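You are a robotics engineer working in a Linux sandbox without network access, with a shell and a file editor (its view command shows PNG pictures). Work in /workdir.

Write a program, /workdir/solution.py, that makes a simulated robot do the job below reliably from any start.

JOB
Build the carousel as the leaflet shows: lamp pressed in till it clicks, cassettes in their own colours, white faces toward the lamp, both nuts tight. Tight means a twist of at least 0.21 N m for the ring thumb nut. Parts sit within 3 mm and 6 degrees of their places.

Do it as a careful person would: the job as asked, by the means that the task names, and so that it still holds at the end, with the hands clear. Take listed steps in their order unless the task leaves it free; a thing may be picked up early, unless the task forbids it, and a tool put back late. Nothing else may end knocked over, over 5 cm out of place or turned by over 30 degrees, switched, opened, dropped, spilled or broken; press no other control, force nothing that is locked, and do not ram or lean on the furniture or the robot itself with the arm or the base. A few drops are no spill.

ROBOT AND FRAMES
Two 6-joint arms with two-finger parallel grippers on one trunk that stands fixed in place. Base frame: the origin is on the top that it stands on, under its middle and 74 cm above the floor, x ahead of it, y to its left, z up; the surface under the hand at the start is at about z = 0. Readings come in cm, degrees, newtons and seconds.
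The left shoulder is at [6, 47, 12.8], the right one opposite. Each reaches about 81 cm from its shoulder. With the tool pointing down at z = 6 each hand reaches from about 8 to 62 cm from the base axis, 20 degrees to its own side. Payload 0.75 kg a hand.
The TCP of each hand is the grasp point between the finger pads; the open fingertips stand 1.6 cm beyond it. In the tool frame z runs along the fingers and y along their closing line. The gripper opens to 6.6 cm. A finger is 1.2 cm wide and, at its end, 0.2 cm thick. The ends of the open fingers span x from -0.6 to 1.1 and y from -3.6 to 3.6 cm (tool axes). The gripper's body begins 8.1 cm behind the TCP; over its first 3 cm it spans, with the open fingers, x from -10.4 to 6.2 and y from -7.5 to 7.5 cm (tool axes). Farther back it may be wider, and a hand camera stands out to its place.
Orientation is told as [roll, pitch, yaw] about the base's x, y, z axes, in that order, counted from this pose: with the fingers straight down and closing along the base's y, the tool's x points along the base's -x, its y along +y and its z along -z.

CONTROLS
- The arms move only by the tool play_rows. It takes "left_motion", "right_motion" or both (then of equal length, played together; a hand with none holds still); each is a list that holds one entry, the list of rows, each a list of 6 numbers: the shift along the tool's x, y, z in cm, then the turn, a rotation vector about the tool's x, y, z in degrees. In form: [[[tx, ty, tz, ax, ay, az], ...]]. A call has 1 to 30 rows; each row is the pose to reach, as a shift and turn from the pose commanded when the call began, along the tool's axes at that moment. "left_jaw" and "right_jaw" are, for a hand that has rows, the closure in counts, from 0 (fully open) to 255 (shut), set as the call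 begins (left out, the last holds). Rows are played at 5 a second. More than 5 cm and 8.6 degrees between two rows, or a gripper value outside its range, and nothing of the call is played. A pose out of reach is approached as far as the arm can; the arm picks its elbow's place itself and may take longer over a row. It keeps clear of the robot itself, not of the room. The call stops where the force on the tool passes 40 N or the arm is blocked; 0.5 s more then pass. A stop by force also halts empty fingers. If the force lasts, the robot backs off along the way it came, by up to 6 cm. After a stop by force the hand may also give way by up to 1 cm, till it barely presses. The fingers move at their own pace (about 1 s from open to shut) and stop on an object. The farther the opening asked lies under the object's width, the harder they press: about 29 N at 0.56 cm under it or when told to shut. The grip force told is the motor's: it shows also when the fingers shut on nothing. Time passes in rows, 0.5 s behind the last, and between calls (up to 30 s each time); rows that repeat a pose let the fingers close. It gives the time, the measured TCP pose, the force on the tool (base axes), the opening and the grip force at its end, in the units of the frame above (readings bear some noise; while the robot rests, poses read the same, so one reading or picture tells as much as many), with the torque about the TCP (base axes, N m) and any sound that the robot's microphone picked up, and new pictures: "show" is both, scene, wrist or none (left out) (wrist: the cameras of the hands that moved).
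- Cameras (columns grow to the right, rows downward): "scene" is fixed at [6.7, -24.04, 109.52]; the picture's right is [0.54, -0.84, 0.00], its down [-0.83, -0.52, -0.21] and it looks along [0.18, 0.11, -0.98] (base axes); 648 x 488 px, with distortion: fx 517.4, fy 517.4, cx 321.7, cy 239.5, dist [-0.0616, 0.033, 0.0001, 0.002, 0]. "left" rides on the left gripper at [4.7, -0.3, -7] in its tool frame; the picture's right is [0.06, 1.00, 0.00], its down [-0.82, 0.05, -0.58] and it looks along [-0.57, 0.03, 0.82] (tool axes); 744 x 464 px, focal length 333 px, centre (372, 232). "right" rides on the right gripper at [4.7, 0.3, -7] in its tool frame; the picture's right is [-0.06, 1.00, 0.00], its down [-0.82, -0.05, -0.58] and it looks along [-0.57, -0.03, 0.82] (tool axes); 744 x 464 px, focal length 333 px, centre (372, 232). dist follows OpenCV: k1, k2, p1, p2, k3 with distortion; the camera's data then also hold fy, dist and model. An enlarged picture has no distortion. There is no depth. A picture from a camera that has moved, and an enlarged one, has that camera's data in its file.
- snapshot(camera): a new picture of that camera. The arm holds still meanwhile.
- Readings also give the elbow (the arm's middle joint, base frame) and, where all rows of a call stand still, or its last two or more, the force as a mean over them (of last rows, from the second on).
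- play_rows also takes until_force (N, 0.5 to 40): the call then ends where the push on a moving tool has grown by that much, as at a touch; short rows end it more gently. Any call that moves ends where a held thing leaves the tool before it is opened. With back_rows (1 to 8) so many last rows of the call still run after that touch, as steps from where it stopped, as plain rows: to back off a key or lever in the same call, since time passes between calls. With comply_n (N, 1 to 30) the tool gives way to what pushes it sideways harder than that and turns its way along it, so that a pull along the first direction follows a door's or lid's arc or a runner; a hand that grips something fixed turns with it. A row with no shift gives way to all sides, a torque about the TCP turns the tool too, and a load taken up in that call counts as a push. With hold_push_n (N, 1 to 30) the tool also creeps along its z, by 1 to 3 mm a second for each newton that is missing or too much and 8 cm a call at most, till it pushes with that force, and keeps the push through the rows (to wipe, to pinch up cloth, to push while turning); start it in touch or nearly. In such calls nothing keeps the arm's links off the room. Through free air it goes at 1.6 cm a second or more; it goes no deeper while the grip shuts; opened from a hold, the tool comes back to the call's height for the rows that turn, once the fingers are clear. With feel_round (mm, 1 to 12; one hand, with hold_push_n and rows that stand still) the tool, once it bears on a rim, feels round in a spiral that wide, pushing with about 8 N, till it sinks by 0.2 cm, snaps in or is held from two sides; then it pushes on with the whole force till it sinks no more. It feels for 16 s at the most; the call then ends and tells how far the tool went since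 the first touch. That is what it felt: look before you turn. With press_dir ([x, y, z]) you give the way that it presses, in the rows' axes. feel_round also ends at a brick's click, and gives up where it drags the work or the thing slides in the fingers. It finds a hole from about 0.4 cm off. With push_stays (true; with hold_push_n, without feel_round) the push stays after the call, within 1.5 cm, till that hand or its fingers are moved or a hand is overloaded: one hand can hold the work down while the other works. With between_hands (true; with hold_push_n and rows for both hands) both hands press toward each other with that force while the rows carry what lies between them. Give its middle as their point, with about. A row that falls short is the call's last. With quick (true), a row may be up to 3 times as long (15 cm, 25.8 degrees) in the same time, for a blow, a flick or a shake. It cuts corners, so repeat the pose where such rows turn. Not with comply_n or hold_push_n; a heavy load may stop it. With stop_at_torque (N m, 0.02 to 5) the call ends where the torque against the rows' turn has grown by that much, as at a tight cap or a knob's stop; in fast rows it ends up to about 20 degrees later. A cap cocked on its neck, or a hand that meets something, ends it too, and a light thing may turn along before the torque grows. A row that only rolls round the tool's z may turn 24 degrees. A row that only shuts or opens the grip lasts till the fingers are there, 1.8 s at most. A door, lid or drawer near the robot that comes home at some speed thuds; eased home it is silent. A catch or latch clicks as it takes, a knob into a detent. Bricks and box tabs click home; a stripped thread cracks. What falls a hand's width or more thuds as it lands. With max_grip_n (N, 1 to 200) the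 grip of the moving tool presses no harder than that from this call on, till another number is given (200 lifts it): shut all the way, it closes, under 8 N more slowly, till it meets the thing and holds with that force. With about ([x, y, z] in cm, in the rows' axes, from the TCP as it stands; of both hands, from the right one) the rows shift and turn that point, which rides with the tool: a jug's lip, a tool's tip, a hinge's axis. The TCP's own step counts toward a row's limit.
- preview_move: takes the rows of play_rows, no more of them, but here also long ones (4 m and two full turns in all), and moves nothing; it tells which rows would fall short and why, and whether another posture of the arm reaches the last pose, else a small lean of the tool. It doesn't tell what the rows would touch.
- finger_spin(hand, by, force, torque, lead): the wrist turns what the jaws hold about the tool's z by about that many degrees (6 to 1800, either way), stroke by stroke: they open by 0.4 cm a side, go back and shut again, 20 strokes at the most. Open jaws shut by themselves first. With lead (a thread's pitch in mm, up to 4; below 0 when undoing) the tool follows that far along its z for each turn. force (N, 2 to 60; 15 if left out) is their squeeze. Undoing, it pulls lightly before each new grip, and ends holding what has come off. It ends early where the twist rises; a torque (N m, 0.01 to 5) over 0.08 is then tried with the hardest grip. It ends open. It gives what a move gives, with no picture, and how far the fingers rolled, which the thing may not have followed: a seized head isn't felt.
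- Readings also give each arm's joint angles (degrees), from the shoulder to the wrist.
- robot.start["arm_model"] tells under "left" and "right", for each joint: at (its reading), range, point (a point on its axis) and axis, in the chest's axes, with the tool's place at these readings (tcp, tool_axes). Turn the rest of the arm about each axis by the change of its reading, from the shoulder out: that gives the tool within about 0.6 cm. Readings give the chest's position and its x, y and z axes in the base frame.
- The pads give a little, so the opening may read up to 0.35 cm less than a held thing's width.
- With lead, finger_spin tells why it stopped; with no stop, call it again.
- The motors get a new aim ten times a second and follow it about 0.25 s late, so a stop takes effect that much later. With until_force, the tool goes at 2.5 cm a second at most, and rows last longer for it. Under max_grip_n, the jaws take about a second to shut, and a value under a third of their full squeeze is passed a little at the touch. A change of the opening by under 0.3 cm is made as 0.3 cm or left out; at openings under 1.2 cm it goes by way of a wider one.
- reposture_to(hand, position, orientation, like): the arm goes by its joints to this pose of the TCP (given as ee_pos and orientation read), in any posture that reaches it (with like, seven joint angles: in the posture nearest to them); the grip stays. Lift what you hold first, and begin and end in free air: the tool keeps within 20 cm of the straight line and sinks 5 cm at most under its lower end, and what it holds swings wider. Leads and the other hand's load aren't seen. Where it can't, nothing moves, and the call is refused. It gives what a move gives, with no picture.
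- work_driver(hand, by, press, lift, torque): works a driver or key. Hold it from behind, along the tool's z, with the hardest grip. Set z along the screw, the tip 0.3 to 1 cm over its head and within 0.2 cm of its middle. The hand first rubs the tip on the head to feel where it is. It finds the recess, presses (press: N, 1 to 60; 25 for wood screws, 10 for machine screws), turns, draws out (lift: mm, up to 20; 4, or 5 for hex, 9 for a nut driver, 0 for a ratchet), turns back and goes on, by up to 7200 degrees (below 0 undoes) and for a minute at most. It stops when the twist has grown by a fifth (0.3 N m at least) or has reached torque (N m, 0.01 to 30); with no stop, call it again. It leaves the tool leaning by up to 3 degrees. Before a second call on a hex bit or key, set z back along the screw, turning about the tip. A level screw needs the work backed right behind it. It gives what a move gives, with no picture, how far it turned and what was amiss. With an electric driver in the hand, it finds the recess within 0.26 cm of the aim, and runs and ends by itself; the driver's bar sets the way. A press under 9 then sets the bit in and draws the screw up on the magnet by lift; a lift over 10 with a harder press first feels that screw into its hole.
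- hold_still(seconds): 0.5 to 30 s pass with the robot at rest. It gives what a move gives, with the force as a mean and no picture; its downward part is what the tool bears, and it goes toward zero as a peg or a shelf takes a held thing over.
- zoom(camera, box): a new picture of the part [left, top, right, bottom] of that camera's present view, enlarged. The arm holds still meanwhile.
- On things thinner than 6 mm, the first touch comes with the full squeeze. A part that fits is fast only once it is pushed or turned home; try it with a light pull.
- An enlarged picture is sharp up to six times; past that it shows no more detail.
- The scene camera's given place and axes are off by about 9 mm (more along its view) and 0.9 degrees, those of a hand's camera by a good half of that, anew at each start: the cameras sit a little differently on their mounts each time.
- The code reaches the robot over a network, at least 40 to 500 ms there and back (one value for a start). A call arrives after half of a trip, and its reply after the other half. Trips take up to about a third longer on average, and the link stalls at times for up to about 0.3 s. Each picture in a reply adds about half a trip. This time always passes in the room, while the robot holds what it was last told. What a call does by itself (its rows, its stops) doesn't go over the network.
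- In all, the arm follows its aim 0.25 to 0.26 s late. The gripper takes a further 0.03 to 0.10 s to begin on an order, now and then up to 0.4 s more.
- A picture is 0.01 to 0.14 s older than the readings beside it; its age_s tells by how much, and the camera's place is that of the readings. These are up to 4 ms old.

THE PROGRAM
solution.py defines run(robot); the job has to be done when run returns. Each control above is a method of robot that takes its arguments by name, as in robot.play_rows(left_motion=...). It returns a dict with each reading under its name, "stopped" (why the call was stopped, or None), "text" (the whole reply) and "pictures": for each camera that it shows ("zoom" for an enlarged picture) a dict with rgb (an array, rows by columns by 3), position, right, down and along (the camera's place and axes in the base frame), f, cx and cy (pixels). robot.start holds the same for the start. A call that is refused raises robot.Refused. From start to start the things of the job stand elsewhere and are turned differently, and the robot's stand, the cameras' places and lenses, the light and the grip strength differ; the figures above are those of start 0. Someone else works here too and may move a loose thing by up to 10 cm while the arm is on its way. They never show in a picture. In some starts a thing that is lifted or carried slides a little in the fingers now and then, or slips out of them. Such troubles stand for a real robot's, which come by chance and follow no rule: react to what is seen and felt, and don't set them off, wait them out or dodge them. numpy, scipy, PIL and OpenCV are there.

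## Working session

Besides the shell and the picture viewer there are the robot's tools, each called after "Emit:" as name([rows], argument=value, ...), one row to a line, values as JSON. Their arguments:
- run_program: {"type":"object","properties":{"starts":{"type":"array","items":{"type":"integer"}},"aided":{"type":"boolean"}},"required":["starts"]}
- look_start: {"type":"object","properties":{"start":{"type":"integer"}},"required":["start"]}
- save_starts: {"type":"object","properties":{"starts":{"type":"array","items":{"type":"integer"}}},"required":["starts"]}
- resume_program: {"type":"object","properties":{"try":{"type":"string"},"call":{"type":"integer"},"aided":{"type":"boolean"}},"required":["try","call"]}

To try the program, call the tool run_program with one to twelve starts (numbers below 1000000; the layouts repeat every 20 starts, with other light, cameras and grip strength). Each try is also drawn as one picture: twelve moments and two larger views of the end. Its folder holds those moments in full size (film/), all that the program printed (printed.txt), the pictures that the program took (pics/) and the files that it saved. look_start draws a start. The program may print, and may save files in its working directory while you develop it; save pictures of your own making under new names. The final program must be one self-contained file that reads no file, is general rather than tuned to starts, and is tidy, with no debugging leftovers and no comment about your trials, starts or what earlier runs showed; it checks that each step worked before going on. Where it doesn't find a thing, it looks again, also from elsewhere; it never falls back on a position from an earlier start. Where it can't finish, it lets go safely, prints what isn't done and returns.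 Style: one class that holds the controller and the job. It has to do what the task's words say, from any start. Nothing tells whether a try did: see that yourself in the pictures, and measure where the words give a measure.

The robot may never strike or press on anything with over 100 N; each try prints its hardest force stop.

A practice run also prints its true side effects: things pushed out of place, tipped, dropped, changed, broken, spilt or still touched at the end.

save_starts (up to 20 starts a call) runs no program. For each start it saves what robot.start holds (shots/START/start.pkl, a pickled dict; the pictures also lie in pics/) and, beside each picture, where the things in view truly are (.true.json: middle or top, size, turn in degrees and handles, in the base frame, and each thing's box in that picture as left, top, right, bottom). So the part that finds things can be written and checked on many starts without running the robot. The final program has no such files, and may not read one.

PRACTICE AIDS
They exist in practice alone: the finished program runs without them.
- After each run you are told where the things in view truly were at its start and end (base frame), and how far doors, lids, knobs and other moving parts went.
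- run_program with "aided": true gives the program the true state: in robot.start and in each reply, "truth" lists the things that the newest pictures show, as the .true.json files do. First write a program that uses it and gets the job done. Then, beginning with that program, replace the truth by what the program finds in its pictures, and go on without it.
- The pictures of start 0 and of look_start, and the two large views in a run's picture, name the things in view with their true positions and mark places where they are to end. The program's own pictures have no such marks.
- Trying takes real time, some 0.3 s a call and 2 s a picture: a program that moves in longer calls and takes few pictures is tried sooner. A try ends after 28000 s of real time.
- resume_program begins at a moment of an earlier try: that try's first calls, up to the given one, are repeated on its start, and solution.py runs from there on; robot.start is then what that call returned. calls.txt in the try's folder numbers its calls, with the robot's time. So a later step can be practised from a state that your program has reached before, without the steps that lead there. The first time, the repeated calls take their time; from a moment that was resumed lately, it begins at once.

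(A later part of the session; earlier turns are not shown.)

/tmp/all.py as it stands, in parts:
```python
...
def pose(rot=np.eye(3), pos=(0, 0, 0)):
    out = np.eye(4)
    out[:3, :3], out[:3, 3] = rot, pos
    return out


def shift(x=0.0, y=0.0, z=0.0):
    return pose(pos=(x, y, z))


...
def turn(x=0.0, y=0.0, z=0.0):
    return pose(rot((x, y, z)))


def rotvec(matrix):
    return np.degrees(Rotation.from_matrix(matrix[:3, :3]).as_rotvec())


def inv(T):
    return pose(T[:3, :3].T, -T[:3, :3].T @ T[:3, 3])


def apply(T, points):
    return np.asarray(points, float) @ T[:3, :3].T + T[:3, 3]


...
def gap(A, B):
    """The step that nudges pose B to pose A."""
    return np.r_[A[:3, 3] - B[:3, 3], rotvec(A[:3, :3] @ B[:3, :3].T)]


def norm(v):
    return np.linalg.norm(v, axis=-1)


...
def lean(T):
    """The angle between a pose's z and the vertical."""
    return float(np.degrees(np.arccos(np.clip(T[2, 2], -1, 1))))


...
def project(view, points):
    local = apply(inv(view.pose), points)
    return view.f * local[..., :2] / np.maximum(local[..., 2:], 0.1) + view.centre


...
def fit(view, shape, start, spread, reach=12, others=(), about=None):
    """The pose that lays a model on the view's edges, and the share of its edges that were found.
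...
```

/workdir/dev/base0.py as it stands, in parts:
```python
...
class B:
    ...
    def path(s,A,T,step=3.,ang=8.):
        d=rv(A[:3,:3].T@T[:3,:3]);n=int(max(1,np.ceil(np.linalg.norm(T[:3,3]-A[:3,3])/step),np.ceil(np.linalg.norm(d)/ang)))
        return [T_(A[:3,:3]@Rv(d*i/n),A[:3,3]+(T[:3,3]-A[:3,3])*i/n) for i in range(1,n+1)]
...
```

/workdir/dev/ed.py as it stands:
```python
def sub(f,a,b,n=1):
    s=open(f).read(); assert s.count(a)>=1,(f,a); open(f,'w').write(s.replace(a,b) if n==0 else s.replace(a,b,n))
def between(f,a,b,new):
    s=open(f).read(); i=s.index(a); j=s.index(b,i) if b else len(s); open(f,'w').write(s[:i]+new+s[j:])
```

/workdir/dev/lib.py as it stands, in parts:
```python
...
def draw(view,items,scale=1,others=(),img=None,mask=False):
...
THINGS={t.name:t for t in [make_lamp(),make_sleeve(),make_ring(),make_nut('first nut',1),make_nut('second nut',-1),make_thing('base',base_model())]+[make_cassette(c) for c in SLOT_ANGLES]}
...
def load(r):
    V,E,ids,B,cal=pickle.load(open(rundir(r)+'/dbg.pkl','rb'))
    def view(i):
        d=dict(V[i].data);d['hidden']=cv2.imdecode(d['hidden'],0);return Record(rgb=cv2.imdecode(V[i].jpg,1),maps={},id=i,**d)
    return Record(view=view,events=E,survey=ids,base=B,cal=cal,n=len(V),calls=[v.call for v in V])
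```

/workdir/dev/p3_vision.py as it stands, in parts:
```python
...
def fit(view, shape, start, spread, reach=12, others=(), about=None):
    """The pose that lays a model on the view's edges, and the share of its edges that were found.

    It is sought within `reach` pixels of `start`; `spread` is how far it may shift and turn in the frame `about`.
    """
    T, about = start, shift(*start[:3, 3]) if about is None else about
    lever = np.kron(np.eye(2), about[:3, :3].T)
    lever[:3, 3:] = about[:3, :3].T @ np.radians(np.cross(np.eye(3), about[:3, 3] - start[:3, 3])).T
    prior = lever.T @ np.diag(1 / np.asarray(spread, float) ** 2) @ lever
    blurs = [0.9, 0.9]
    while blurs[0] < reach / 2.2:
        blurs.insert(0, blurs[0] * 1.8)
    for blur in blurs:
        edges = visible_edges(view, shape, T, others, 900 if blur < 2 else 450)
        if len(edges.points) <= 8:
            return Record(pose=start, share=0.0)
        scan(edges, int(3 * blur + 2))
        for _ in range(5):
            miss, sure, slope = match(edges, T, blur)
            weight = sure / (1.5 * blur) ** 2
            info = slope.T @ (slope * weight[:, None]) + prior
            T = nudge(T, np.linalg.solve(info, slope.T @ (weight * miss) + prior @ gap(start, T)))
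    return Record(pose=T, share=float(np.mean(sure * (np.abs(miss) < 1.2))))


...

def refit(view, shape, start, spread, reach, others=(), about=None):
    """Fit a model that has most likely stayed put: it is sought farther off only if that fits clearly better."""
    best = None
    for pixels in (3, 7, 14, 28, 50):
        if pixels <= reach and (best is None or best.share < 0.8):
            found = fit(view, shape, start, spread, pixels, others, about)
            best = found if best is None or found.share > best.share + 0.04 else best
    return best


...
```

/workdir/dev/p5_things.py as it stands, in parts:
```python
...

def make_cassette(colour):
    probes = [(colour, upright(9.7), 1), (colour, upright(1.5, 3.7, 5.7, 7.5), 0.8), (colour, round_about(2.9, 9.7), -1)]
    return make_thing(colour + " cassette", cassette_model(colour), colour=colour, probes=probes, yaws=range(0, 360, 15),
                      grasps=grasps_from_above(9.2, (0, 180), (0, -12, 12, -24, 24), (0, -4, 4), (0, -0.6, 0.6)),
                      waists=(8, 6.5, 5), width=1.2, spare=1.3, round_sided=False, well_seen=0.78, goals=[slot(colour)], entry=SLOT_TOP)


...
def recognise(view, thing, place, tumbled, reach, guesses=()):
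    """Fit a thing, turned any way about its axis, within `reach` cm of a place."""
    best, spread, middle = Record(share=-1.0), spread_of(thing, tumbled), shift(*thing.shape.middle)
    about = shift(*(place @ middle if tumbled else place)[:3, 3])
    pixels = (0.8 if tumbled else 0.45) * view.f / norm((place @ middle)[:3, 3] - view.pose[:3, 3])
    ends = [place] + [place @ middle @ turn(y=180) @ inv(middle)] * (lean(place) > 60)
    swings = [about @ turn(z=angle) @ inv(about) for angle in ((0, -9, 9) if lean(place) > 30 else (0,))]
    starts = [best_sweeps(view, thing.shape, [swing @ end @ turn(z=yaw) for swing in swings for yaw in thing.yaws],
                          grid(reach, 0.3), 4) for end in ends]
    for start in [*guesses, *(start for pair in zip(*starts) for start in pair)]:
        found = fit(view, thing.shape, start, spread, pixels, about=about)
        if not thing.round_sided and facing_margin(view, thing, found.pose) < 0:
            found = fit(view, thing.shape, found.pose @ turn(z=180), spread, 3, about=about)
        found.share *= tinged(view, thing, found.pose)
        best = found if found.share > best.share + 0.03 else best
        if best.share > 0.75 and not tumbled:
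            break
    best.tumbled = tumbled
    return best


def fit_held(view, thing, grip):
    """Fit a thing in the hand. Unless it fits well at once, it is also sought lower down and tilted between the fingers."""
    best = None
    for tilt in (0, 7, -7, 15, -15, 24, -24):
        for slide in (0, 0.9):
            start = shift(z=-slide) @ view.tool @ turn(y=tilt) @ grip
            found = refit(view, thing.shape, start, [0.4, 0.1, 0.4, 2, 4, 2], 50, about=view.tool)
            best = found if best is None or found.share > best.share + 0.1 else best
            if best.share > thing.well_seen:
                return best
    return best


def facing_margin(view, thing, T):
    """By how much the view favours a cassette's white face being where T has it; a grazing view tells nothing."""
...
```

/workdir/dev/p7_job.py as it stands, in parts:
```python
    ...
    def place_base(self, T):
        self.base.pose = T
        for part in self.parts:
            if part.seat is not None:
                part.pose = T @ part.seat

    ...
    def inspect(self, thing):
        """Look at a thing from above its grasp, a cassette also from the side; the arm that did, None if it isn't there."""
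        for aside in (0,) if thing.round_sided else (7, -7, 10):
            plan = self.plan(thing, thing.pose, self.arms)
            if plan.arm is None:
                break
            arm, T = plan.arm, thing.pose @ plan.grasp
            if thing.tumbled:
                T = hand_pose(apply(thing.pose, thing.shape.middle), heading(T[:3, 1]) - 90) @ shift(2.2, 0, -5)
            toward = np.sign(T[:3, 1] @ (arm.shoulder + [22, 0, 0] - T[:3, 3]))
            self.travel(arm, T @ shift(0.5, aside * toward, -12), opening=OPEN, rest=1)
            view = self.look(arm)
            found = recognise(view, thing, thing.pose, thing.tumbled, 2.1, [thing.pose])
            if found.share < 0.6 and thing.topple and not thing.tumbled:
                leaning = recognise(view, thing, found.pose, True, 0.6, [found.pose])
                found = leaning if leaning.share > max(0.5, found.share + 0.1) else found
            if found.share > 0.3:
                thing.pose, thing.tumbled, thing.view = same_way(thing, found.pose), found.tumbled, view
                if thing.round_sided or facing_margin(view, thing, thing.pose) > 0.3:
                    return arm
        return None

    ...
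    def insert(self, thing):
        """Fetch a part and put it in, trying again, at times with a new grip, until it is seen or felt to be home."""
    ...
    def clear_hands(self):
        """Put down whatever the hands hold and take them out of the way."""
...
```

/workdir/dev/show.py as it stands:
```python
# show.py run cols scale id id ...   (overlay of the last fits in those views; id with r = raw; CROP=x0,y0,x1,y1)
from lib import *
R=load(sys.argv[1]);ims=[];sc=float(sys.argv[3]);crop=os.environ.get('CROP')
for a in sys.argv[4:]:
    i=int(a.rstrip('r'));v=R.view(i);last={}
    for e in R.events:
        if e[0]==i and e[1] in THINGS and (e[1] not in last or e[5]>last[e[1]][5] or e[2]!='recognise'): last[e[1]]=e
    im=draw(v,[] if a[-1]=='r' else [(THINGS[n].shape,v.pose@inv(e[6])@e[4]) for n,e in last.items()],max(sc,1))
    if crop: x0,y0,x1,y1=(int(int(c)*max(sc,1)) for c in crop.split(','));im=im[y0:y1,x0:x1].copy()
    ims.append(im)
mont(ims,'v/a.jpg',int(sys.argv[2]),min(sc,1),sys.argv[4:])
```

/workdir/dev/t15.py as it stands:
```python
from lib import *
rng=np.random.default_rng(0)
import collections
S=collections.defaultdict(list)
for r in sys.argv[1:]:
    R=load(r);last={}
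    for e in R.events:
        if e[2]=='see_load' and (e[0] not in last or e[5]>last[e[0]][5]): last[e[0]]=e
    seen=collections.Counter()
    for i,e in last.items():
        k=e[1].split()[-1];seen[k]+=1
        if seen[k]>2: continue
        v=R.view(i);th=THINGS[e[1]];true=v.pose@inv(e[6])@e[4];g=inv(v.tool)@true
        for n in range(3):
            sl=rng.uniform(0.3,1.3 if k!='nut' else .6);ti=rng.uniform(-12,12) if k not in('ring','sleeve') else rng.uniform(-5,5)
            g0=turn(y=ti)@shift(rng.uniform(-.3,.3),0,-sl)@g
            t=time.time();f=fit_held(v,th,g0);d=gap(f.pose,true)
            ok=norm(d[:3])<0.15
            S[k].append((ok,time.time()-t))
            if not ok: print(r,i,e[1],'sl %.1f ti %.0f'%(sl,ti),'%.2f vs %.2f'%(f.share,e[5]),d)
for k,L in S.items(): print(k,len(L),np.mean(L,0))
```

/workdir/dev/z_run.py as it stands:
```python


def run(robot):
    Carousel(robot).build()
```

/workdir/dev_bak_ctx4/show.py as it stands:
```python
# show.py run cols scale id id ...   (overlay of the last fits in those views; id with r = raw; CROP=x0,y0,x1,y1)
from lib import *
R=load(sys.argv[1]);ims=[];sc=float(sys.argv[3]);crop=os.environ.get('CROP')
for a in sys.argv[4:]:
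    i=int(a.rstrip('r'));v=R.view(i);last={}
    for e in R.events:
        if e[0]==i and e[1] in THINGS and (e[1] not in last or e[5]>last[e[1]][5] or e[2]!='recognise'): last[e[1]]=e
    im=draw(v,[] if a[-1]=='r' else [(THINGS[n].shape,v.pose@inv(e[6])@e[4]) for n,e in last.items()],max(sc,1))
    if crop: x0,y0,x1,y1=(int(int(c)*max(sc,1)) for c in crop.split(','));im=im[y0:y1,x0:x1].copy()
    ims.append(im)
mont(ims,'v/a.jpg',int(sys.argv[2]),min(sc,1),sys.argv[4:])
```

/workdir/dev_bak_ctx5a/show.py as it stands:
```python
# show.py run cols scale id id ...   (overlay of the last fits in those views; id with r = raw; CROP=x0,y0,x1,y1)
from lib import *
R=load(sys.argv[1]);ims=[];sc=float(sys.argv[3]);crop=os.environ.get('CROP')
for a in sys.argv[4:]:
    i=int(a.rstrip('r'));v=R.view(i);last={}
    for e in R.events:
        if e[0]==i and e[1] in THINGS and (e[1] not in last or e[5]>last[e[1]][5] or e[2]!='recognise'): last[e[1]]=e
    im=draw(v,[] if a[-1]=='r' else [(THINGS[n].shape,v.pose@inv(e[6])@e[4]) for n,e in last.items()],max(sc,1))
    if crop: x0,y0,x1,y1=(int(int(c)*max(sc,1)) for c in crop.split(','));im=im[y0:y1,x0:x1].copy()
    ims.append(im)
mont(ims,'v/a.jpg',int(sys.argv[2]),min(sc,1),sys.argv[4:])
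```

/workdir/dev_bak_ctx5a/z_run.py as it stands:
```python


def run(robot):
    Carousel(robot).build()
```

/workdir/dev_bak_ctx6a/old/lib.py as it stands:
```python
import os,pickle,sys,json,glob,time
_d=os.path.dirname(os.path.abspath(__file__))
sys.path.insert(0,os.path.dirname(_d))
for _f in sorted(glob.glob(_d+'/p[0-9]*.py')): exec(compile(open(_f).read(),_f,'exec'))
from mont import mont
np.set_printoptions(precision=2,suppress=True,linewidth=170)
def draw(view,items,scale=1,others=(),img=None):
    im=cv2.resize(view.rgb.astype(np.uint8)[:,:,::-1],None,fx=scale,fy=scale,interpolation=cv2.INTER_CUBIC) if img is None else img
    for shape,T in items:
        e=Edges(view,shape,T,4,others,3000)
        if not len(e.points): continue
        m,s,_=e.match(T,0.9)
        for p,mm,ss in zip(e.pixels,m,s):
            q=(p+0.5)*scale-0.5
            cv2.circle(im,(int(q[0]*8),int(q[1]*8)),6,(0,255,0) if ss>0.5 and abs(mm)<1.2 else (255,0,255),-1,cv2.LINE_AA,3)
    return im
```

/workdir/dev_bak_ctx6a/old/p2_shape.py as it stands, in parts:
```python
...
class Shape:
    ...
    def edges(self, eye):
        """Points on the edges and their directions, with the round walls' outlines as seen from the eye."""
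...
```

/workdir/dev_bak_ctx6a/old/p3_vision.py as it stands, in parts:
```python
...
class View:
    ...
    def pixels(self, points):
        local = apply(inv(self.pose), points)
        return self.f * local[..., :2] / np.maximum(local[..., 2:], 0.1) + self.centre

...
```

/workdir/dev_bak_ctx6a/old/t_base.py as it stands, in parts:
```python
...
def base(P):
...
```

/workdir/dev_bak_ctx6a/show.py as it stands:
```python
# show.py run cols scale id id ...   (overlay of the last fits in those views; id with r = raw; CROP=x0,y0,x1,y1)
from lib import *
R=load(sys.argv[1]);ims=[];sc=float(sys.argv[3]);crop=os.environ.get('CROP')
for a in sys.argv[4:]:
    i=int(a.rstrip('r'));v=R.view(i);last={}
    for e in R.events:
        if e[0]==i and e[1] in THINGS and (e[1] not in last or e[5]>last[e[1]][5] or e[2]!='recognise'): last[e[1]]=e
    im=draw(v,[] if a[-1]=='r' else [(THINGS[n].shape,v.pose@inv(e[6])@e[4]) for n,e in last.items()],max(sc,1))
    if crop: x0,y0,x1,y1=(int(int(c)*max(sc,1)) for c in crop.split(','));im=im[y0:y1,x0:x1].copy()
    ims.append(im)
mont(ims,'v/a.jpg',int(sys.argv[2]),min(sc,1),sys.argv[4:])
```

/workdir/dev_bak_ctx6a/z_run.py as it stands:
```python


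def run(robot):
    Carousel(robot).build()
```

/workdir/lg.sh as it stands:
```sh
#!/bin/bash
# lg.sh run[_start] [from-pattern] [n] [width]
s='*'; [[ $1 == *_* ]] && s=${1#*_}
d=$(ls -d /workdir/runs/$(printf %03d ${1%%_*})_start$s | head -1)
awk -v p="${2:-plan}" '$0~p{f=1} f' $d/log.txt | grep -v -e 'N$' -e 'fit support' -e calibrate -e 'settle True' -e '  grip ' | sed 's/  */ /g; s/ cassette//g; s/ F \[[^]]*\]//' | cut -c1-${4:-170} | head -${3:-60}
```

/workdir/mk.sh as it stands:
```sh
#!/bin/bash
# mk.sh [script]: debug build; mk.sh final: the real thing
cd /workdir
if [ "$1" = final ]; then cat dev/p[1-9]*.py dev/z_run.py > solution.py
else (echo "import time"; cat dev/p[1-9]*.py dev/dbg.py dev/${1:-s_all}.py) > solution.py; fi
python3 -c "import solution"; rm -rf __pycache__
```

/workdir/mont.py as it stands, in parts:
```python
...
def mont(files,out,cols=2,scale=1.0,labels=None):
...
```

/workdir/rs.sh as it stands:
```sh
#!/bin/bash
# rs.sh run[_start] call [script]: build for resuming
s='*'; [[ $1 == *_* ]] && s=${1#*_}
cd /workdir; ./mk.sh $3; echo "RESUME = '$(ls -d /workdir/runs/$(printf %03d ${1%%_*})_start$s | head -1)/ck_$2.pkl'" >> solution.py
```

View /workdir/runs/041_start44/film.png

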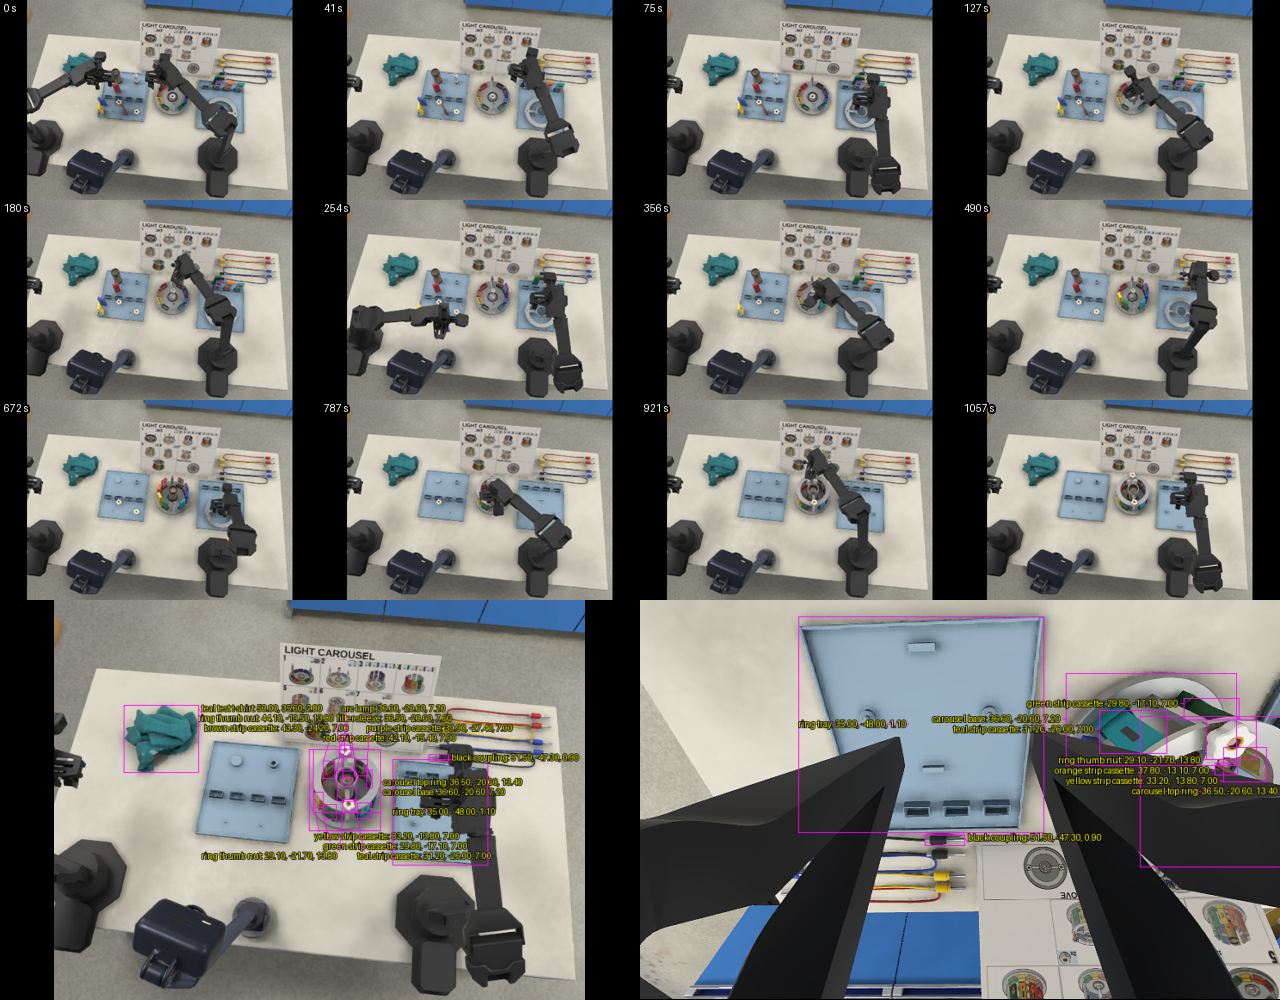

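```bash
cd /workdir && awk '$1>=395 && $1<=450' runs/041_start40/log.txt | grep -v -e '  grip ' -e 'settle True' | sed 's/  */ /g; s/ cassette//g; s/ F \[[^]]*\]//' | cut -c1-130 | head -40; echo; awk '$1>=515 && $1<=532' runs/041_start40/log.txt | grep -v -e '  grip ' -e 'settle True' | sed 's/  */ /g; s/ cassette//g; s/ F \[[^]]*\]//' | cut -c1-130; grep 'locate red' runs/041_start40/log.txt; rm -f v/a.jpg; python3 dev/show.py 41_40 2 1 80 81 82 100
```

```text
 397 643.5 fit see_load v79 red 0.89 [-0.1 -0.01 -0.01 -0.36 0.47 0.14]
 397 643.5 load True [-0.02 -0.08 8.95] [-179.5 0.16 -0.2 ] 1.10
 401 649.5 < play_rows stopped in row 3 (left hand): FORCE; 
 403 652.2 set_down left None
 407 661.7 fit inspect v80 red 0.56 [ 0.15 0.17 -0.32 0. 0.18 0.24]
 407 661.7 fit inspect v80 red 0.77 [ 2.17 0.29 -0.09 -18.66 -3.45 178.64]
 407 661.7 facing inspect v80 red 0.00
 409 666.2 fit inspect v81 red 0.79 [ 1.18 -0.71 -0.2 -3.43 -5.81 -1.3 ]
 409 666.2 facing inspect v81 red 0.00
 411 668.9 fit inspect v82 red 0.80 [ -3.36 0.7 0.25 27.53 -1.46 -176.75]
 411 668.9 facing inspect v82 red 0.84
 411 668.9 inspect red right
 411 668.9 plan red right True 0.73 grasp [0. 0. 9.2] tilt 0.00
 414 674.3 fit take v83 red 0.83 [-0.05 -0.33 0.12 -0.7 0.12 0.1 ]
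 419 681.9 descend right 0.00
 422 685.9 take right red True
 425 692.1 fit see_load v84 red 0.88 [-0.01 -0.03 0.1 -0.31 0.03 -0.17]
 425 692.1 load True [ 0.06 -0.07 9.11] [-179.45 -0.35 0.34] 1.10
 425 692.1 fit see_base v84 base 0.69 [ 0.02 -0.09 0.02 -0.25 0.29 0.15]
 428 696.1 fit see_base v85 base 0.68 [ 0.01 0.08 -0.03 -0.06 -0.07 -0.04]
 428 696.1 fit bring_over v85 red 0.69 [-0.03 -0. 0.03 0. 0.01 -0.01]
 431 700.4 bring_over red True
 432 703.0 descend right 0.00
 432 703.0 lower red True
 435 705.8 fit see_base v86 base 0.54 [ 0.01 -0.01 -0.01 -0. -0.02 0.03]
 435 705.8 fit in_place v86 red 0.76 [-0.02 0.04 -0.08 -0. 0.01 0.14]
 435 705.8 in_place red True
 438 709.3 facing faces_lamp v87 red 0.81
 438 709.3 drop_in red True
 438 709.3 insert red None
 438 709.3 CHECKPOINT
 441 715.4 fit inspect v88 filter sleeve 0.73 [-0.27 0.3 0.35 -0.01 0.13 -0.05]
 441 715.4 inspect filter sleeve left
 441 715.4 plan filter sleeve left False 4.77 grasp [ 0. 0. 11.] tilt 6.00
 444 718.5 fit take v89 filter sleeve 0.79 [-0.04 -0.03 -0.16 -0.16 -0. -0.19]
 449 725.8 descend left 0.00

 522 835.9 settle False [-0.09 -0.11 -0.22 -0.3 0.3 -0.18]
 522 835.9 bring_over top ring True
 523 838.7 descend right 0.00
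 523 838.7 lower top ring True
 526 841.5 fit see_base v100 base 0.43 [-0.01 0. 0.02 -0.02 0.09 -0. ]
 526 841.5 fit in_place v100 top ring 0.72 [-0.02 -0.05 -0.01 -0. 0.02 0.23]
 526 841.5 in_place top ring True
 526 841.5 drop_in top ring True
 526 841.5 insert top ring None
 526 841.5 CHECKPOINT
 529 847.9 fit inspect v101 first nut 0.73 [-0. 0.04 0.48 -0.16 0.13 0.83]
 529 847.9 inspect first nut left
 529 847.9 plan first nut left False 4.47 grasp [0. 0. 2.05] tilt 0.00
 532 853.1 fit take v102 first nut 0.64 [-0.16 -0.01 -0.3 0.01 0.39 -0.77]
  49   92.1 locate red cassette True [30.22 11.04  0.32] 64.85 0.14 
```

View /workdir/v/a.jpg

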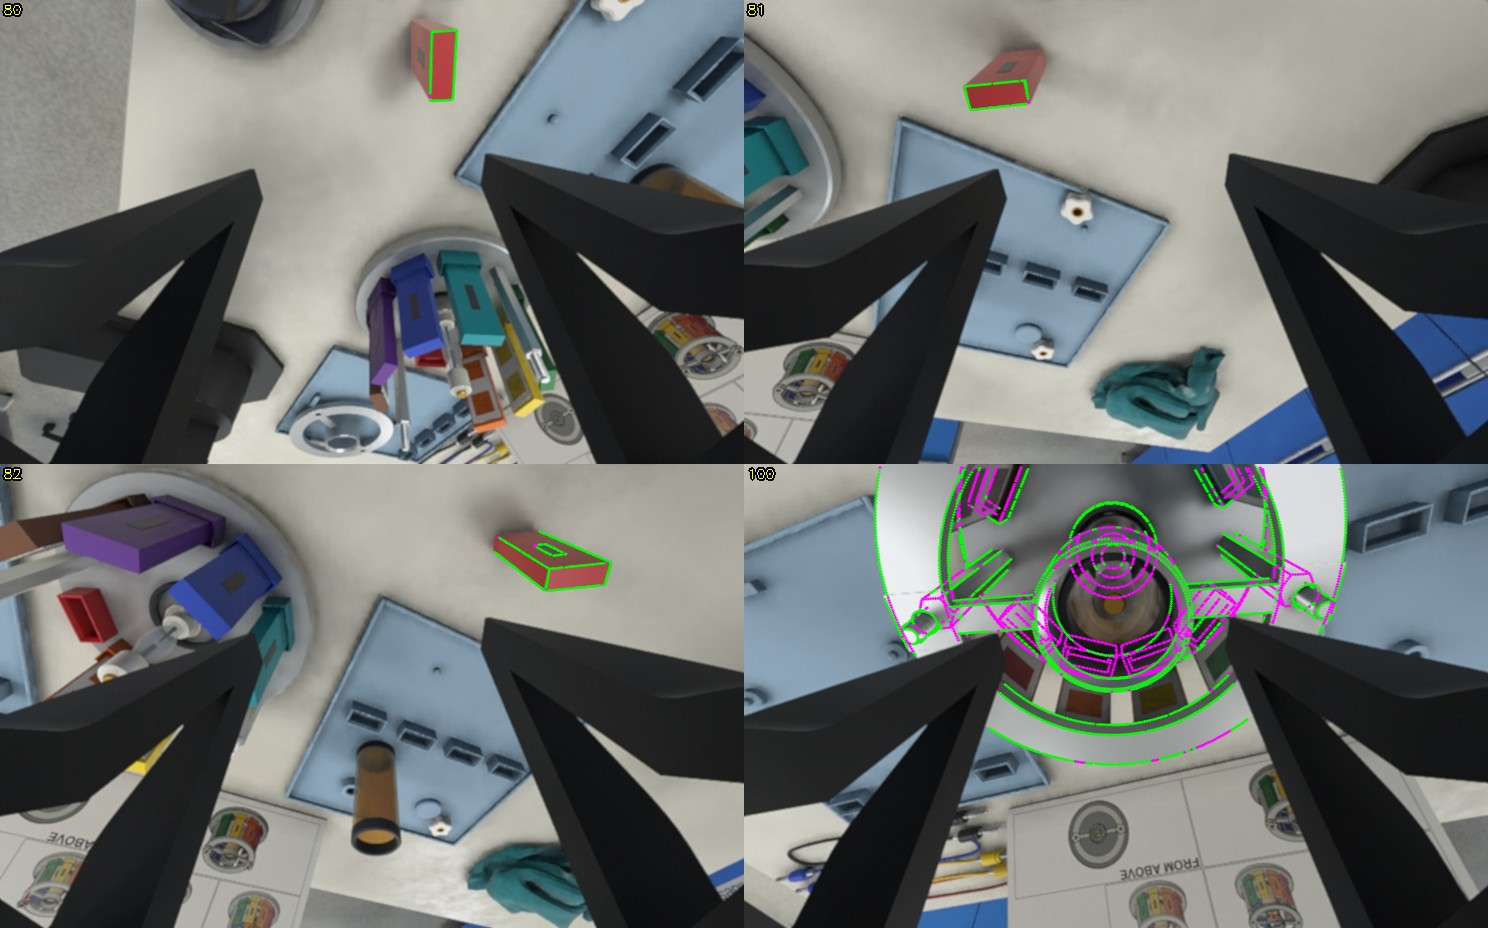

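```bash
cd /workdir && cp -r dev dev_bak_ctx7a && python3 - <<'E'
import sys;sys.path.insert(0,'dev')
from ed import *
sub('dev/p3_vision.py','''    """The pose that lays a model on the view's edges, and the share of its edges that were found.
''','''    """The pose that lays a model on the view's edges, with the share and the length of its edges that were found.
''')
sub('dev/p3_vision.py','return Record(pose=start, share=0.0)','return Record(pose=start, share=0.0, length=0)')
sub('dev/p3_vision.py','''    return Record(pose=T, share=float(np.mean(sure * (np.abs(miss) < 1.2))))
''','''    met = sure * (np.abs(miss) < 1.2)
    return Record(pose=T, share=float(met.mean()), length=len(np.unique(edges.pixels[met > 0.5] // 3, axis=0)))
''')
sub('dev/p3_vision.py','''def refit(view''','''def beats(new, old, factor):
    """Whether a fit is better by a factor than another in the same view; hiding faint edges gains it nothing."""
    return old is None or new.share * new.length > factor * old.share * old.length


def refit(view''')
sub('dev/p5_things.py','best, spread, middle = Record(share=-1.0), spread_of','best, spread, middle = None, spread_of')
sub('dev/p5_things.py','best = found if found.share > best.share + 0.03 else best','best = found if beats(found, best, 1.08) else best')
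sub('dev/p5_things.py','best = found if best is None or found.share > best.share + 0.1 else best','best = found if beats(found, best, 1.25) else best')
sub('dev/p7_job.py','found = leaning if leaning.share > max(0.5, found.share + 0.1) else found','found = leaning if leaning.share > 0.5 and beats(leaning, found, 1.3) else found')
E
cat > dev/t18.py <<'E'
from lib import *
for r in sys.argv[1:]:
    R=load(r);by={}
    for e in R.events:
        if e[2]=='inspect': by.setdefault(e[0],[]).append(e)
    for i,L in by.items():
        e=L[0];th=THINGS[e[1]];tum=lean(e[3])>8
        if e[5]>0.66 and not tum or max(x[5] for x in L)<0.3: continue
        v=R.view(i);C=v.pose@inv(e[6]);P=C@e[3]
        old=L[-1] if len(L)>1 and L[-1][5]>max(.5,e[5]+.1) else e
        f=recognise(v,th,P,tum,2.1,[P]);extra=''
        if f.share<0.6 and th.topple and not tum:
            l=recognise(v,th,f.pose,True,0.6,[f.pose]);extra='lean %.2f/%d'%(l.share,l.length)
            if l.share>0.5 and beats(l,f,1.3): f=l
        d=norm(apply(f.pose,th.shape.middle)-apply(C@old[4],th.shape.middle));da=np.degrees(np.arccos(min(1,f.pose[:3,2]@(C@old[4])[:3,2])))
        if d>0.25 or da>3 or tum: print(r,i,e[1][:8],tum,'old %.2f lean %.0f'%(old[5],lean(old[4])),'new %.2f/%d lean %.0f'%(f.share,f.length,lean(f.pose)),extra,'d %.1f %.0f'%(d,da),flush=True)
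E
cd dev; (timeout 560 python3 t18.py 41_40 41_39 40_35 40_38 39_33 38_33 29_19 37_19 > /tmp/a1 2>&1 &) ; timeout 560 python3 t18.py 34_21 35_24 36_25 30_24 30_25 33_21; sleep 20; cat /tmp/a1
```

```text
34_21 19 lamp True old 0.76 lean 91 new 0.76/94 lean 91  d 0.0 0
34_21 22 lamp True old 0.71 lean 91 new 0.71/89 lean 91  d 0.0 0
34_21 42 purple c True old 0.70 lean 10 new 0.70/198 lean 10  d 0.0 0
34_21 54 blue cas True old 0.86 lean 92 new 0.84/202 lean 91  d 0.2 1
35_24 36 purple c True old 0.83 lean 88 new 0.79/233 lean 90  d 0.8 178
35_24 37 purple c True old 0.82 lean 96 new 0.82/116 lean 96  d 0.0 0
35_24 40 purple c True old 0.85 lean 95 new 0.85/121 lean 95  d 0.0 0
35_24 41 purple c True old 0.80 lean 91 new 0.80/212 lean 91  d 0.0 0
36_25 142 second n False old 0.42 lean 0 new 0.63/92 lean 20 lean 0.63/92 d 1.6 20
36_25 144 second n False old 0.51 lean 0 new 0.71/103 lean 20 lean 0.71/103 d 1.8 20
36_25 146 second n False old 0.47 lean 0 new 0.66/100 lean 20 lean 0.66/100 d 2.1 20
36_25 148 second n False old 0.38 lean 0 new 0.59/83 lean 16 lean 0.59/83 d 1.8 16
33_21 19 lamp True old 0.73 lean 96 new 0.73/91 lean 96  d 0.0 0
33_21 44 lamp True old 0.66 lean 91 new 0.66/87 lean 91  d 0.0 0
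41_40 80 red cass False old 0.77 lean 12 new 0.56/70 lean 0 lean 0.77/58 d 1.1 12
41_40 81 red cass True old 0.79 lean 18 new 0.79/56 lean 18  d 0.0 0
41_40 82 red cass True old 0.80 lean 1 new 0.80/145 lean 1  d 0.0 0
41_39 70 orange c True old 0.86 lean 98 new 0.86/206 lean 98  d 0.0 0
41_39 73 orange c True old 0.80 lean 93 new 0.80/195 lean 93  d 0.0 0
40_35 25 brown ca False old 0.50 lean 0 new 0.42/123 lean 0 lean 0.42/123 d 2.0 0
39_33 40 lamp True old 0.72 lean 88 new 0.72/89 lean 88  d 0.0 0
38_33 42 lamp True old 0.71 lean 88 new 0.71/89 lean 88  d 0.0 0
29_19 65 orange c True old 0.86 lean 98 new 0.86/175 lean 98  d 0.0 0
37_19 73 orange c True old 0.85 lean 98 new 0.85/205 lean 98  d 0.0 0
37_19 76 orange c True old 0.82 lean 90 new 0.82/165 lean 90  d 0.0 0
```

```bash
cd /workdir && ./lg.sh 35_24 'inspect v36' 22 140; cat > dev/t19.py <<'E'
from lib import *
R=load('35_24');v=R.view(36);e=[e for e in R.events if e[0]==36 and e[2]=='inspect'][0];th=THINGS[e[1]];C=v.pose@inv(e[6])
f=recognise(v,th,C@e[3],True,2.1,[C@e[3]]);o=fit(v,th.shape,C@e[4],[.05]*6,0);print(o.share,o.length,f.share,f.length,facing_margin(v,th,o.pose),facing_margin(v,th,f.pose))
c=project(v,apply(f.pose,th.shape.middle))*4;x,y=int(max(0,c[0]-350)),int(max(0,c[1]-350))
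mont([draw(v,it,4)[y:y+700,x:x+700] for it in ([(th.shape,C@e[4])],[(th.shape,f.pose)],[])],'v/a.jpg',3,0.8,['old','new','raw'])
E
rm -f v/a.jpg; cd dev; python3 t19.py; sed -n '/^def cassette_model/,/^def lamp/p' p2_shape.py
```

```text
 291 478.0 fit inspect v36 purple 0.83 [ 0.84 9.77 -0.54 175.86 -3.53 29.94]
 294 486.3 fit inspect v37 purple 0.82 [-1.1 0.48 0.38 8.7 36.34 -0.2 ]
 294 486.3 inspect purple right
 294 486.3 plan purple right False 22.93 grasp [-0.77 0. 4.62] tilt 95.78
 297 491.0 fit take v38 purple 0.82 [-0.05 0.27 -0.3 -5.5 -0.99 1.8 ]
 301 495.6 settle False [ 0.07 -0.12 0.12 0.08 -0.16 -0.01]
 302 497.6 descend right 0.00
 305 501.4 take right purple True
 305 501.4 resting_place [12.23 5.4 1.6 ] 90.00
 309 508.5 fit see_load v39 purple 0.90 [-0.02 -0.41 0.4 -0.69 0.44 0.09]
 309 508.5 load True [-4.31 -0.01 -0.2 ] [-121.43 -0.38 -132.85] 1.09
 313 513.9 < play_rows stopped in row 6 (right hand): FORCE; 
 315 516.3 set_down right None
 318 519.4 fit inspect v40 purple 0.85 [-0.03 0.04 0.16 5.1 0.54 -0.33]
 320 522.4 fit inspect v41 purple 0.80 [ -0.07 -10.17 -0.09 174.34 -1. -0.44]
 320 522.4 inspect purple right
 320 522.4 plan purple right False 25.25 grasp [ 0.53 -0. 5.67] tilt 58.57
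 323 526.9 fit take v42 purple 0.88 [ 0.17 -0.02 0.01 0.49 -0.65 0.01]
 328 534.0 descend right 0.00
 331 537.8 take right purple True
 331 537.8 resting_place [12.2 0.4 0. ] 0.00
 335 545.9 fit see_load v43 purple 0.88 [-0.05 0.01 -0.04 -0.17 -0.28 0.14]
0.8212849356050318 114 0.7872408520337708 233 0.0 0.8614593744277954
def cassette_model(colour):
    foot, low, top = rectangle(1.48, 0.48, 0), rectangle(1.6, 0.6, 0.2), rectangle(1.6, 0.6, 10)
    parts = hull(colour, foot, low, top) + loop(foot) + loop(top) + lines(low, top)
    for stuff, x, y, z0, z1 in (("white", 1.46, -0.61, 2.3, 9.61), (colour, 1.05, -0.62, 2.9, 5.2),
                                (colour, 1.05, -0.62, 6.7, 9.0), ("black", 0.4, 0.61, 4.5, 7.5)):
        parts += block(stuff, x, 0.05, z0, z1, shift(y=y - 0.05 * np.sign(y)))
        parts += loop(np.array([[-x, y, z0], [x, y, z0], [x, y, z1], [-x, y, z1]]))
    return model(parts)


def lamp_model():
```

View /workdir/v/a.jpg

```text
The path /workdir/v/a.jpg does not exist. Please provide a valid path.
```

```bash
cd /workdir && python3 dev/t19.py && ls v
```

```text
0.8212849356050318 114 0.7872408520337708 233 0.0 0.8614593744277954
a.jpg
b.jpg
c.jpg
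```

View /workdir/v/a.jpg

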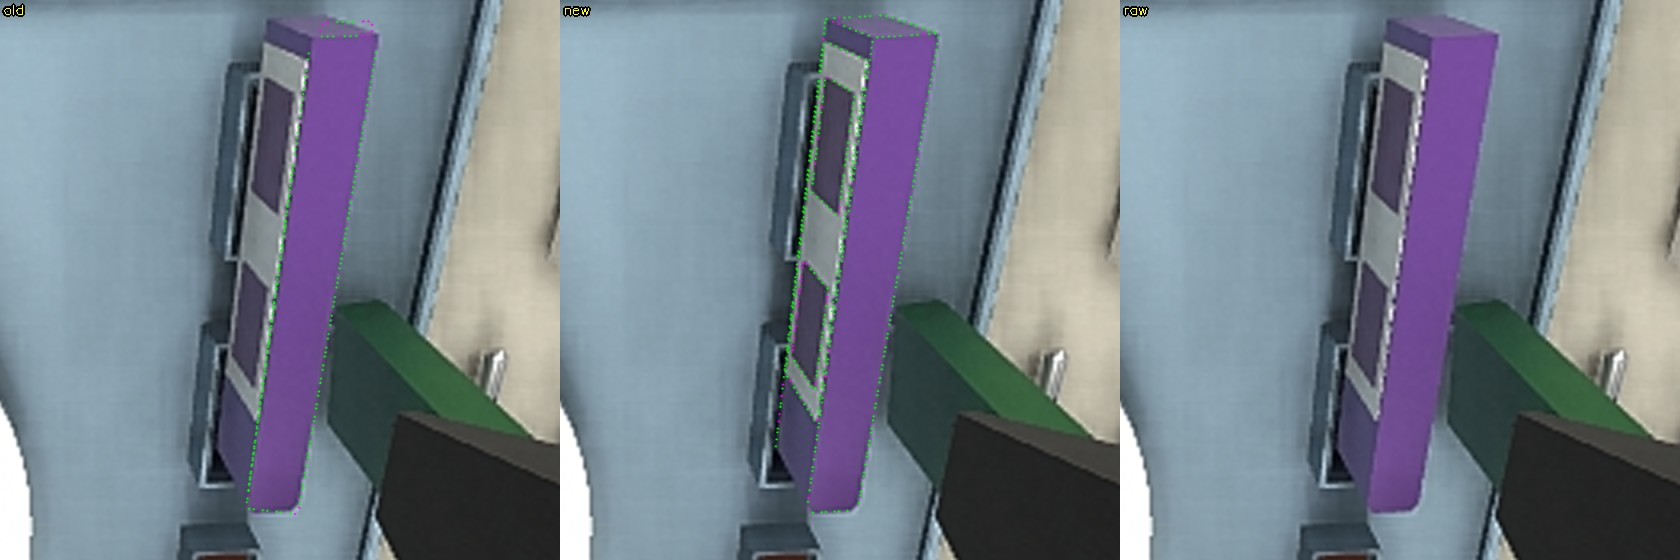

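```bash
cd /workdir && python3 - <<'E'
import sys;sys.path.insert(0,'dev')
from ed import *
sub('dev/p3_vision.py','''            best = found if best is None or found.share > best.share + 0.04 else best''','''            if best is None or (found.share > best.share + 0.04 and beats(found, best, 1)):
                best = found''')
E
cat > dev/t17.py <<'E'
from lib import *
for r in sys.argv[1:]:
    R=load(r);first={}
    for e in R.events:
        if e[2] in('see_load','fit_held') and e[0] not in first: first[e[0]]=e
    for i,e in first.items():
        th=THINGS[e[1]]
        if e[5]>th.well_seen+0.03: continue
        v=R.view(i);C=v.pose@inv(e[6]);grip=inv(v.tool)@C@e[3]
        b=fit_held(v,th,grip)
        d=lambda T:np.r_[(inv(v.tool)@T@inv(grip))[:3,3],rotvec(inv(v.tool)@T@inv(grip))].round(1)
        if norm(gap(b.pose,C@e[4])[:3])>0.1: print(r,i,e[1][:8],'%.2f'%e[5],d(C@e[4]),'| %.2f'%b.share,d(b.pose),flush=True)
E
(timeout 570 python3 dev/t17.py 40_38 40_33 40_34 40_35 40_36 40_37 38_28 38_29 28_13 41_40 41_41 41_44 38_32 38_33 > /tmp/a1 2>&1 &) ; timeout 560 python3 dev/t15.py 38_28 41_40 37_0 41_44 41_43; sleep 30; cat /tmp/a1
```

```text
lamp 15 [1.   0.18]
cassette 30 [1.   0.06]
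sleeve 30 [1.   0.69]
ring 15 [1.  0.3]
nut 30 [1.   0.65]
38_33 22 lamp 0.56 [-0.  -0.   1.2  1.  -3.9 -0.1] | 0.77 [ 0.1 -0.   1.   0.3  0.2 -0. ]
38_33 24 lamp 0.56 [-0.2 -0.   0.2  0.2  1.4  0. ] | 0.77 [-0.1 -0.  -0.2 -0.9  7.9  0.1]
38_33 26 lamp 0.52 [-0.1  0.   0.  -0.2  0.6  0. ] | 0.78 [ 0.   0.  -0.4 -1.   8.3  0.1]
38_33 28 lamp 0.56 [-0.1 -0.   0.  -0.1  4.   0. ] | 0.75 [-0.  -0.  -0.5 -0.7 11.3  0.1]
38_33 30 lamp 0.52 [-0.2 -0.   0.   0.   3.8  0.1] | 0.77 [ 0.   0.  -0.5 -0.6 11.   0.1]
```

```bash
cd /workdir; ls runs/041_start42 | grep ck_ | sed 's/ck_//; s/.pkl//' | sort -n | tr '\n' ' '; cat > dev/s_moved.py <<'E'
def script(job):
    todo = [p for p in job.parts if p.seat is None]
    for k, part in enumerate(todo[:4]):
        s = (-1) ** k
        job.place_base(shift(4 * s, -5.5 * s) @ job.base.pose @ turn(z=15 * s))
        job.insert(part)
    job.clear_hands()
E
c=$(ls runs/041_start42 | grep ck_ | sed 's/ck_//; s/.pkl//' | sort -n | sed -n 9p); echo $c; ./rs.sh 41_42 $c s_moved
```

```text
48 83 113 143 172 206 239 298 331 360 386 420 511 331
```

Emit:
resume_program(try="runs/041_start42", call=331)

```text
start 42: the program ran to its end; ended at 773 s after 204 calls; force stops 0; side effects: none; picture: runs/042_start42/film.png
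truly, at the start (base frame, cm): carousel base middle [26.1, -25.5, 7.2], turned -10.0 degrees; red strip cassette middle [22.3, 5.8, 5.5], turned 73.0 degrees; orange strip cassette middle [44.8, -56.0, 5.5], turned -90.0 degrees; yellow strip cassette middle [36.9, 7.2, 5.5], turned -165.0 degrees; green strip cassette middle [44.8, -44.0, 5.5], turned -90.0 degrees; teal strip cassette middle [44.8, -62.0, 5.5], turned -90.0 degrees; blue strip cassette middle [35.6, -7.6, 5.5], turned -105.0 degrees; purple strip cassette middle [47.3, -49.6, 5.5], turned -81.0 degrees; brown strip cassette middle [29.1, 3.1, 5.5], turned 42.0 degrees; filter sleeve middle [22.5, -0.6, 6.1], turned -8.0 degrees; carousel top ring middle [29.8, -55.6, 2.4], turned 12.0 degrees; arc lamp middle [42.8, -4.6, 5.7], turned -90.0 degrees; ring thumb nut middle [27.2, 8.8, 1.4], turned -15.0 degrees; ring thumb nut middle [27.6, -8.1, 1.4], turned 174.0 degrees; lamp tray middle [34.3, 1.3, 1.1], turned -90.0 degrees; teal test t-shirt middle [50.0, 30.6, 2.8], its own corners (two of the hem, then the upper outer ends) [[56.3, 28.8, 0.2], [53.4, 37.5, 0.2], [50.4, 40.2, 0.1], [54.4, 22.4, 0.1]], the middle of its top edge [40.0, 32.7, 0.2], 20% lying open
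truly, at the end (base frame, cm): carousel base middle [26.2, -25.7, 7.2], turned -12.0 degrees; red strip cassette middle [19.2, -28.9, 7.0], turned 114.0 degrees; orange strip cassette middle [22.4, -32.3, 7.0], turned 151.0 degrees; yellow strip cassette middle [27.1, -33.3, 7.0], turned -174.0 degrees; green strip cassette middle [31.3, -31.3, 7.0], turned -138.0 degrees; teal strip cassette middle [33.1, -22.6, 7.0], turned -66.0 degrees; blue strip cassette middle [29.9, -19.1, 7.0], turned -30.0 degrees; purple strip cassette middle [25.3, -18.2, 7.0], turned 6.0 degrees; brown strip cassette middle [21.0, -20.1, 7.0], turned 42.0 degrees; filter sleeve middle [26.2, -25.7, 7.6], turned -20.0 degrees; carousel top ring middle [26.2, -25.7, 13.4], turned 168.0 degrees; arc lamp middle [26.2, -25.7, 7.2], turned -86.0 degrees; ring thumb nut middle [27.2, 8.8, 1.4], turned -15.0 degrees; ring thumb nut middle [33.6, -27.2, 13.8], turned -19.0 degrees; ring tray middle [35.0, -53.0, 1.1], turned -90.0 degrees; teal test t-shirt middle [50.0, 30.6, 2.8], its own corners (two of the hem, then the upper outer ends) [[56.3, 28.8, 0.2], [53.4, 37.5, 0.2], [50.4, 40.2, 0.1], [54.4, 22.4, 0.1]], the middle of its top edge [40.0, 32.7, 0.2], 20% lying open
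```

```bash
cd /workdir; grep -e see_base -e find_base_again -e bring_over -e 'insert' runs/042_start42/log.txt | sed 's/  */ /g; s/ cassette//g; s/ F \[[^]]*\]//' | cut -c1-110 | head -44
```

```text
 347 484.0 fit see_base v2 base 0.07 [-0.05 -0.06 0.26 0.11 0.53 0.1 ]
 353 496.2 find_base_again None
 353 496.2 bring_over red False
 355 501.2 fit see_base v5 base 0.76 [ 0.03 -0.05 -0.13 -0.05 -0.14 -0.15]
 358 504.7 fit see_base v6 base 0.78 [ 0.03 -0.02 0.05 -0.02 0.07 -0.08]
 358 504.7 fit bring_over v6 red 0.81 [ 0. -0.01 0.01 -0.01 0.01 -0. ]
 361 508.2 bring_over red True
 365 513.5 fit see_base v7 base 0.65 [-0. 0.02 0. 0.06 0. 0.03]
 368 516.2 insert red None
 384 534.8 fit see_base v11 base 0.10 [ 0.02 0.18 -0.21 -0.03 -0.1 0.84]
 389 542.9 find_base_again None
 389 542.9 bring_over filter sleeve False
 391 545.2 fit see_base v14 base 0.78 [ 0.2 -0.11 0.07 -0.11 -0.15 0.29]
 394 548.9 fit see_base v15 base 0.75 [ 0.04 0.02 -0.03 0.05 0.14 -0.15]
 394 548.9 fit bring_over v15 filter sleeve 0.68 [-0.01 -0.01 0.01 -0.03 0.03 -0. ]
 397 552.3 bring_over filter sleeve True
 401 557.0 fit see_base v16 base 0.59 [-0.01 0.03 0.02 0.04 0. 0. ]
 401 557.0 insert filter sleeve None
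 419 583.8 fit see_base v19 base 0.05 [ 0.07 0.17 0.07 0.78 0.68 -0.53]
 424 593.1 find_base_again None
 424 593.1 bring_over top ring False
 426 596.2 fit see_base v22 base 0.74 [-0.03 -0.05 -0.07 1.39 0.57 0.08]
 429 599.2 fit see_base v23 base 0.77 [-0.02 0.05 -0.05 0.18 -0.04 -0.07]
 429 599.2 fit bring_over v23 top ring 0.75 [ 0. 0. -0. -0.02 0.02 -0.01]
 432 602.6 bring_over top ring True
 436 607.4 fit see_base v24 base 0.49 [-0. -0.02 0.01 -0. -0.09 -0.01]
 436 607.4 insert top ring None
 454 632.8 fit see_base v27 top ring 0.19 [-0. 0.01 0.02 -0.05 0.12 0.83]
 459 640.0 find_base_again None
 459 640.0 bring_over first nut False
 461 642.8 fit see_base v30 top ring 0.78 [-0. 0.17 0.06 0.04 -0.21 -0.61]
 464 645.4 fit see_base v31 top ring 0.79 [-0.03 -0.02 -0.03 0.06 0.05 -0.02]
 464 645.4 fit bring_over v31 first nut 0.64 [-0. 0. 0.01 -0. 0. -0. ]
 473 654.7 bring_over first nut True
 480 665.8 fit see_base v32 top ring 0.70 [ 0.04 -0.1 -0.01 -0.1 -0.21 -0.3 ]
 486 676.8 fit see_base v33 top ring 0.69 [-0. -0.01 -0.01 -0.02 0.09 0.36]
 492 687.8 fit see_base v34 top ring 0.69 [ 0.01 0.01 0.02 0.06 -0.05 -0.14]
 498 699.0 fit see_base v35 top ring 0.70 [-0.01 -0. 0.01 -0.05 -0.11 0.01]
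 504 710.0 fit see_base v36 top ring 0.70 [ 0.01 -0. -0.04 -0.03 0.06 0.05]
 510 720.2 fit see_base v37 top ring 0.70 [ 0.02 0.01 0.03 0.05 0.04 -0.05]
 516 731.2 fit see_base v38 top ring 0.70 [-0.02 -0.01 -0.01 -0. -0.02 0.16]
 522 744.0 fit see_base v39 top ring 0.71 [ 0.01 -0.01 0.02 -0. 0.02 -0.16]
 528 756.4 fit see_base v40 top ring 0.70 [ 0.05 -0.13 -0.01 0. -0.02 -0.85]
 533 768.4 insert first nut None
```

```bash
cd /workdir; ./mk.sh; free -m | head -2
```

```text
               total        used        free      shared  buff/cache   available
Mem:            3984         369        3465          13         400        3615
```

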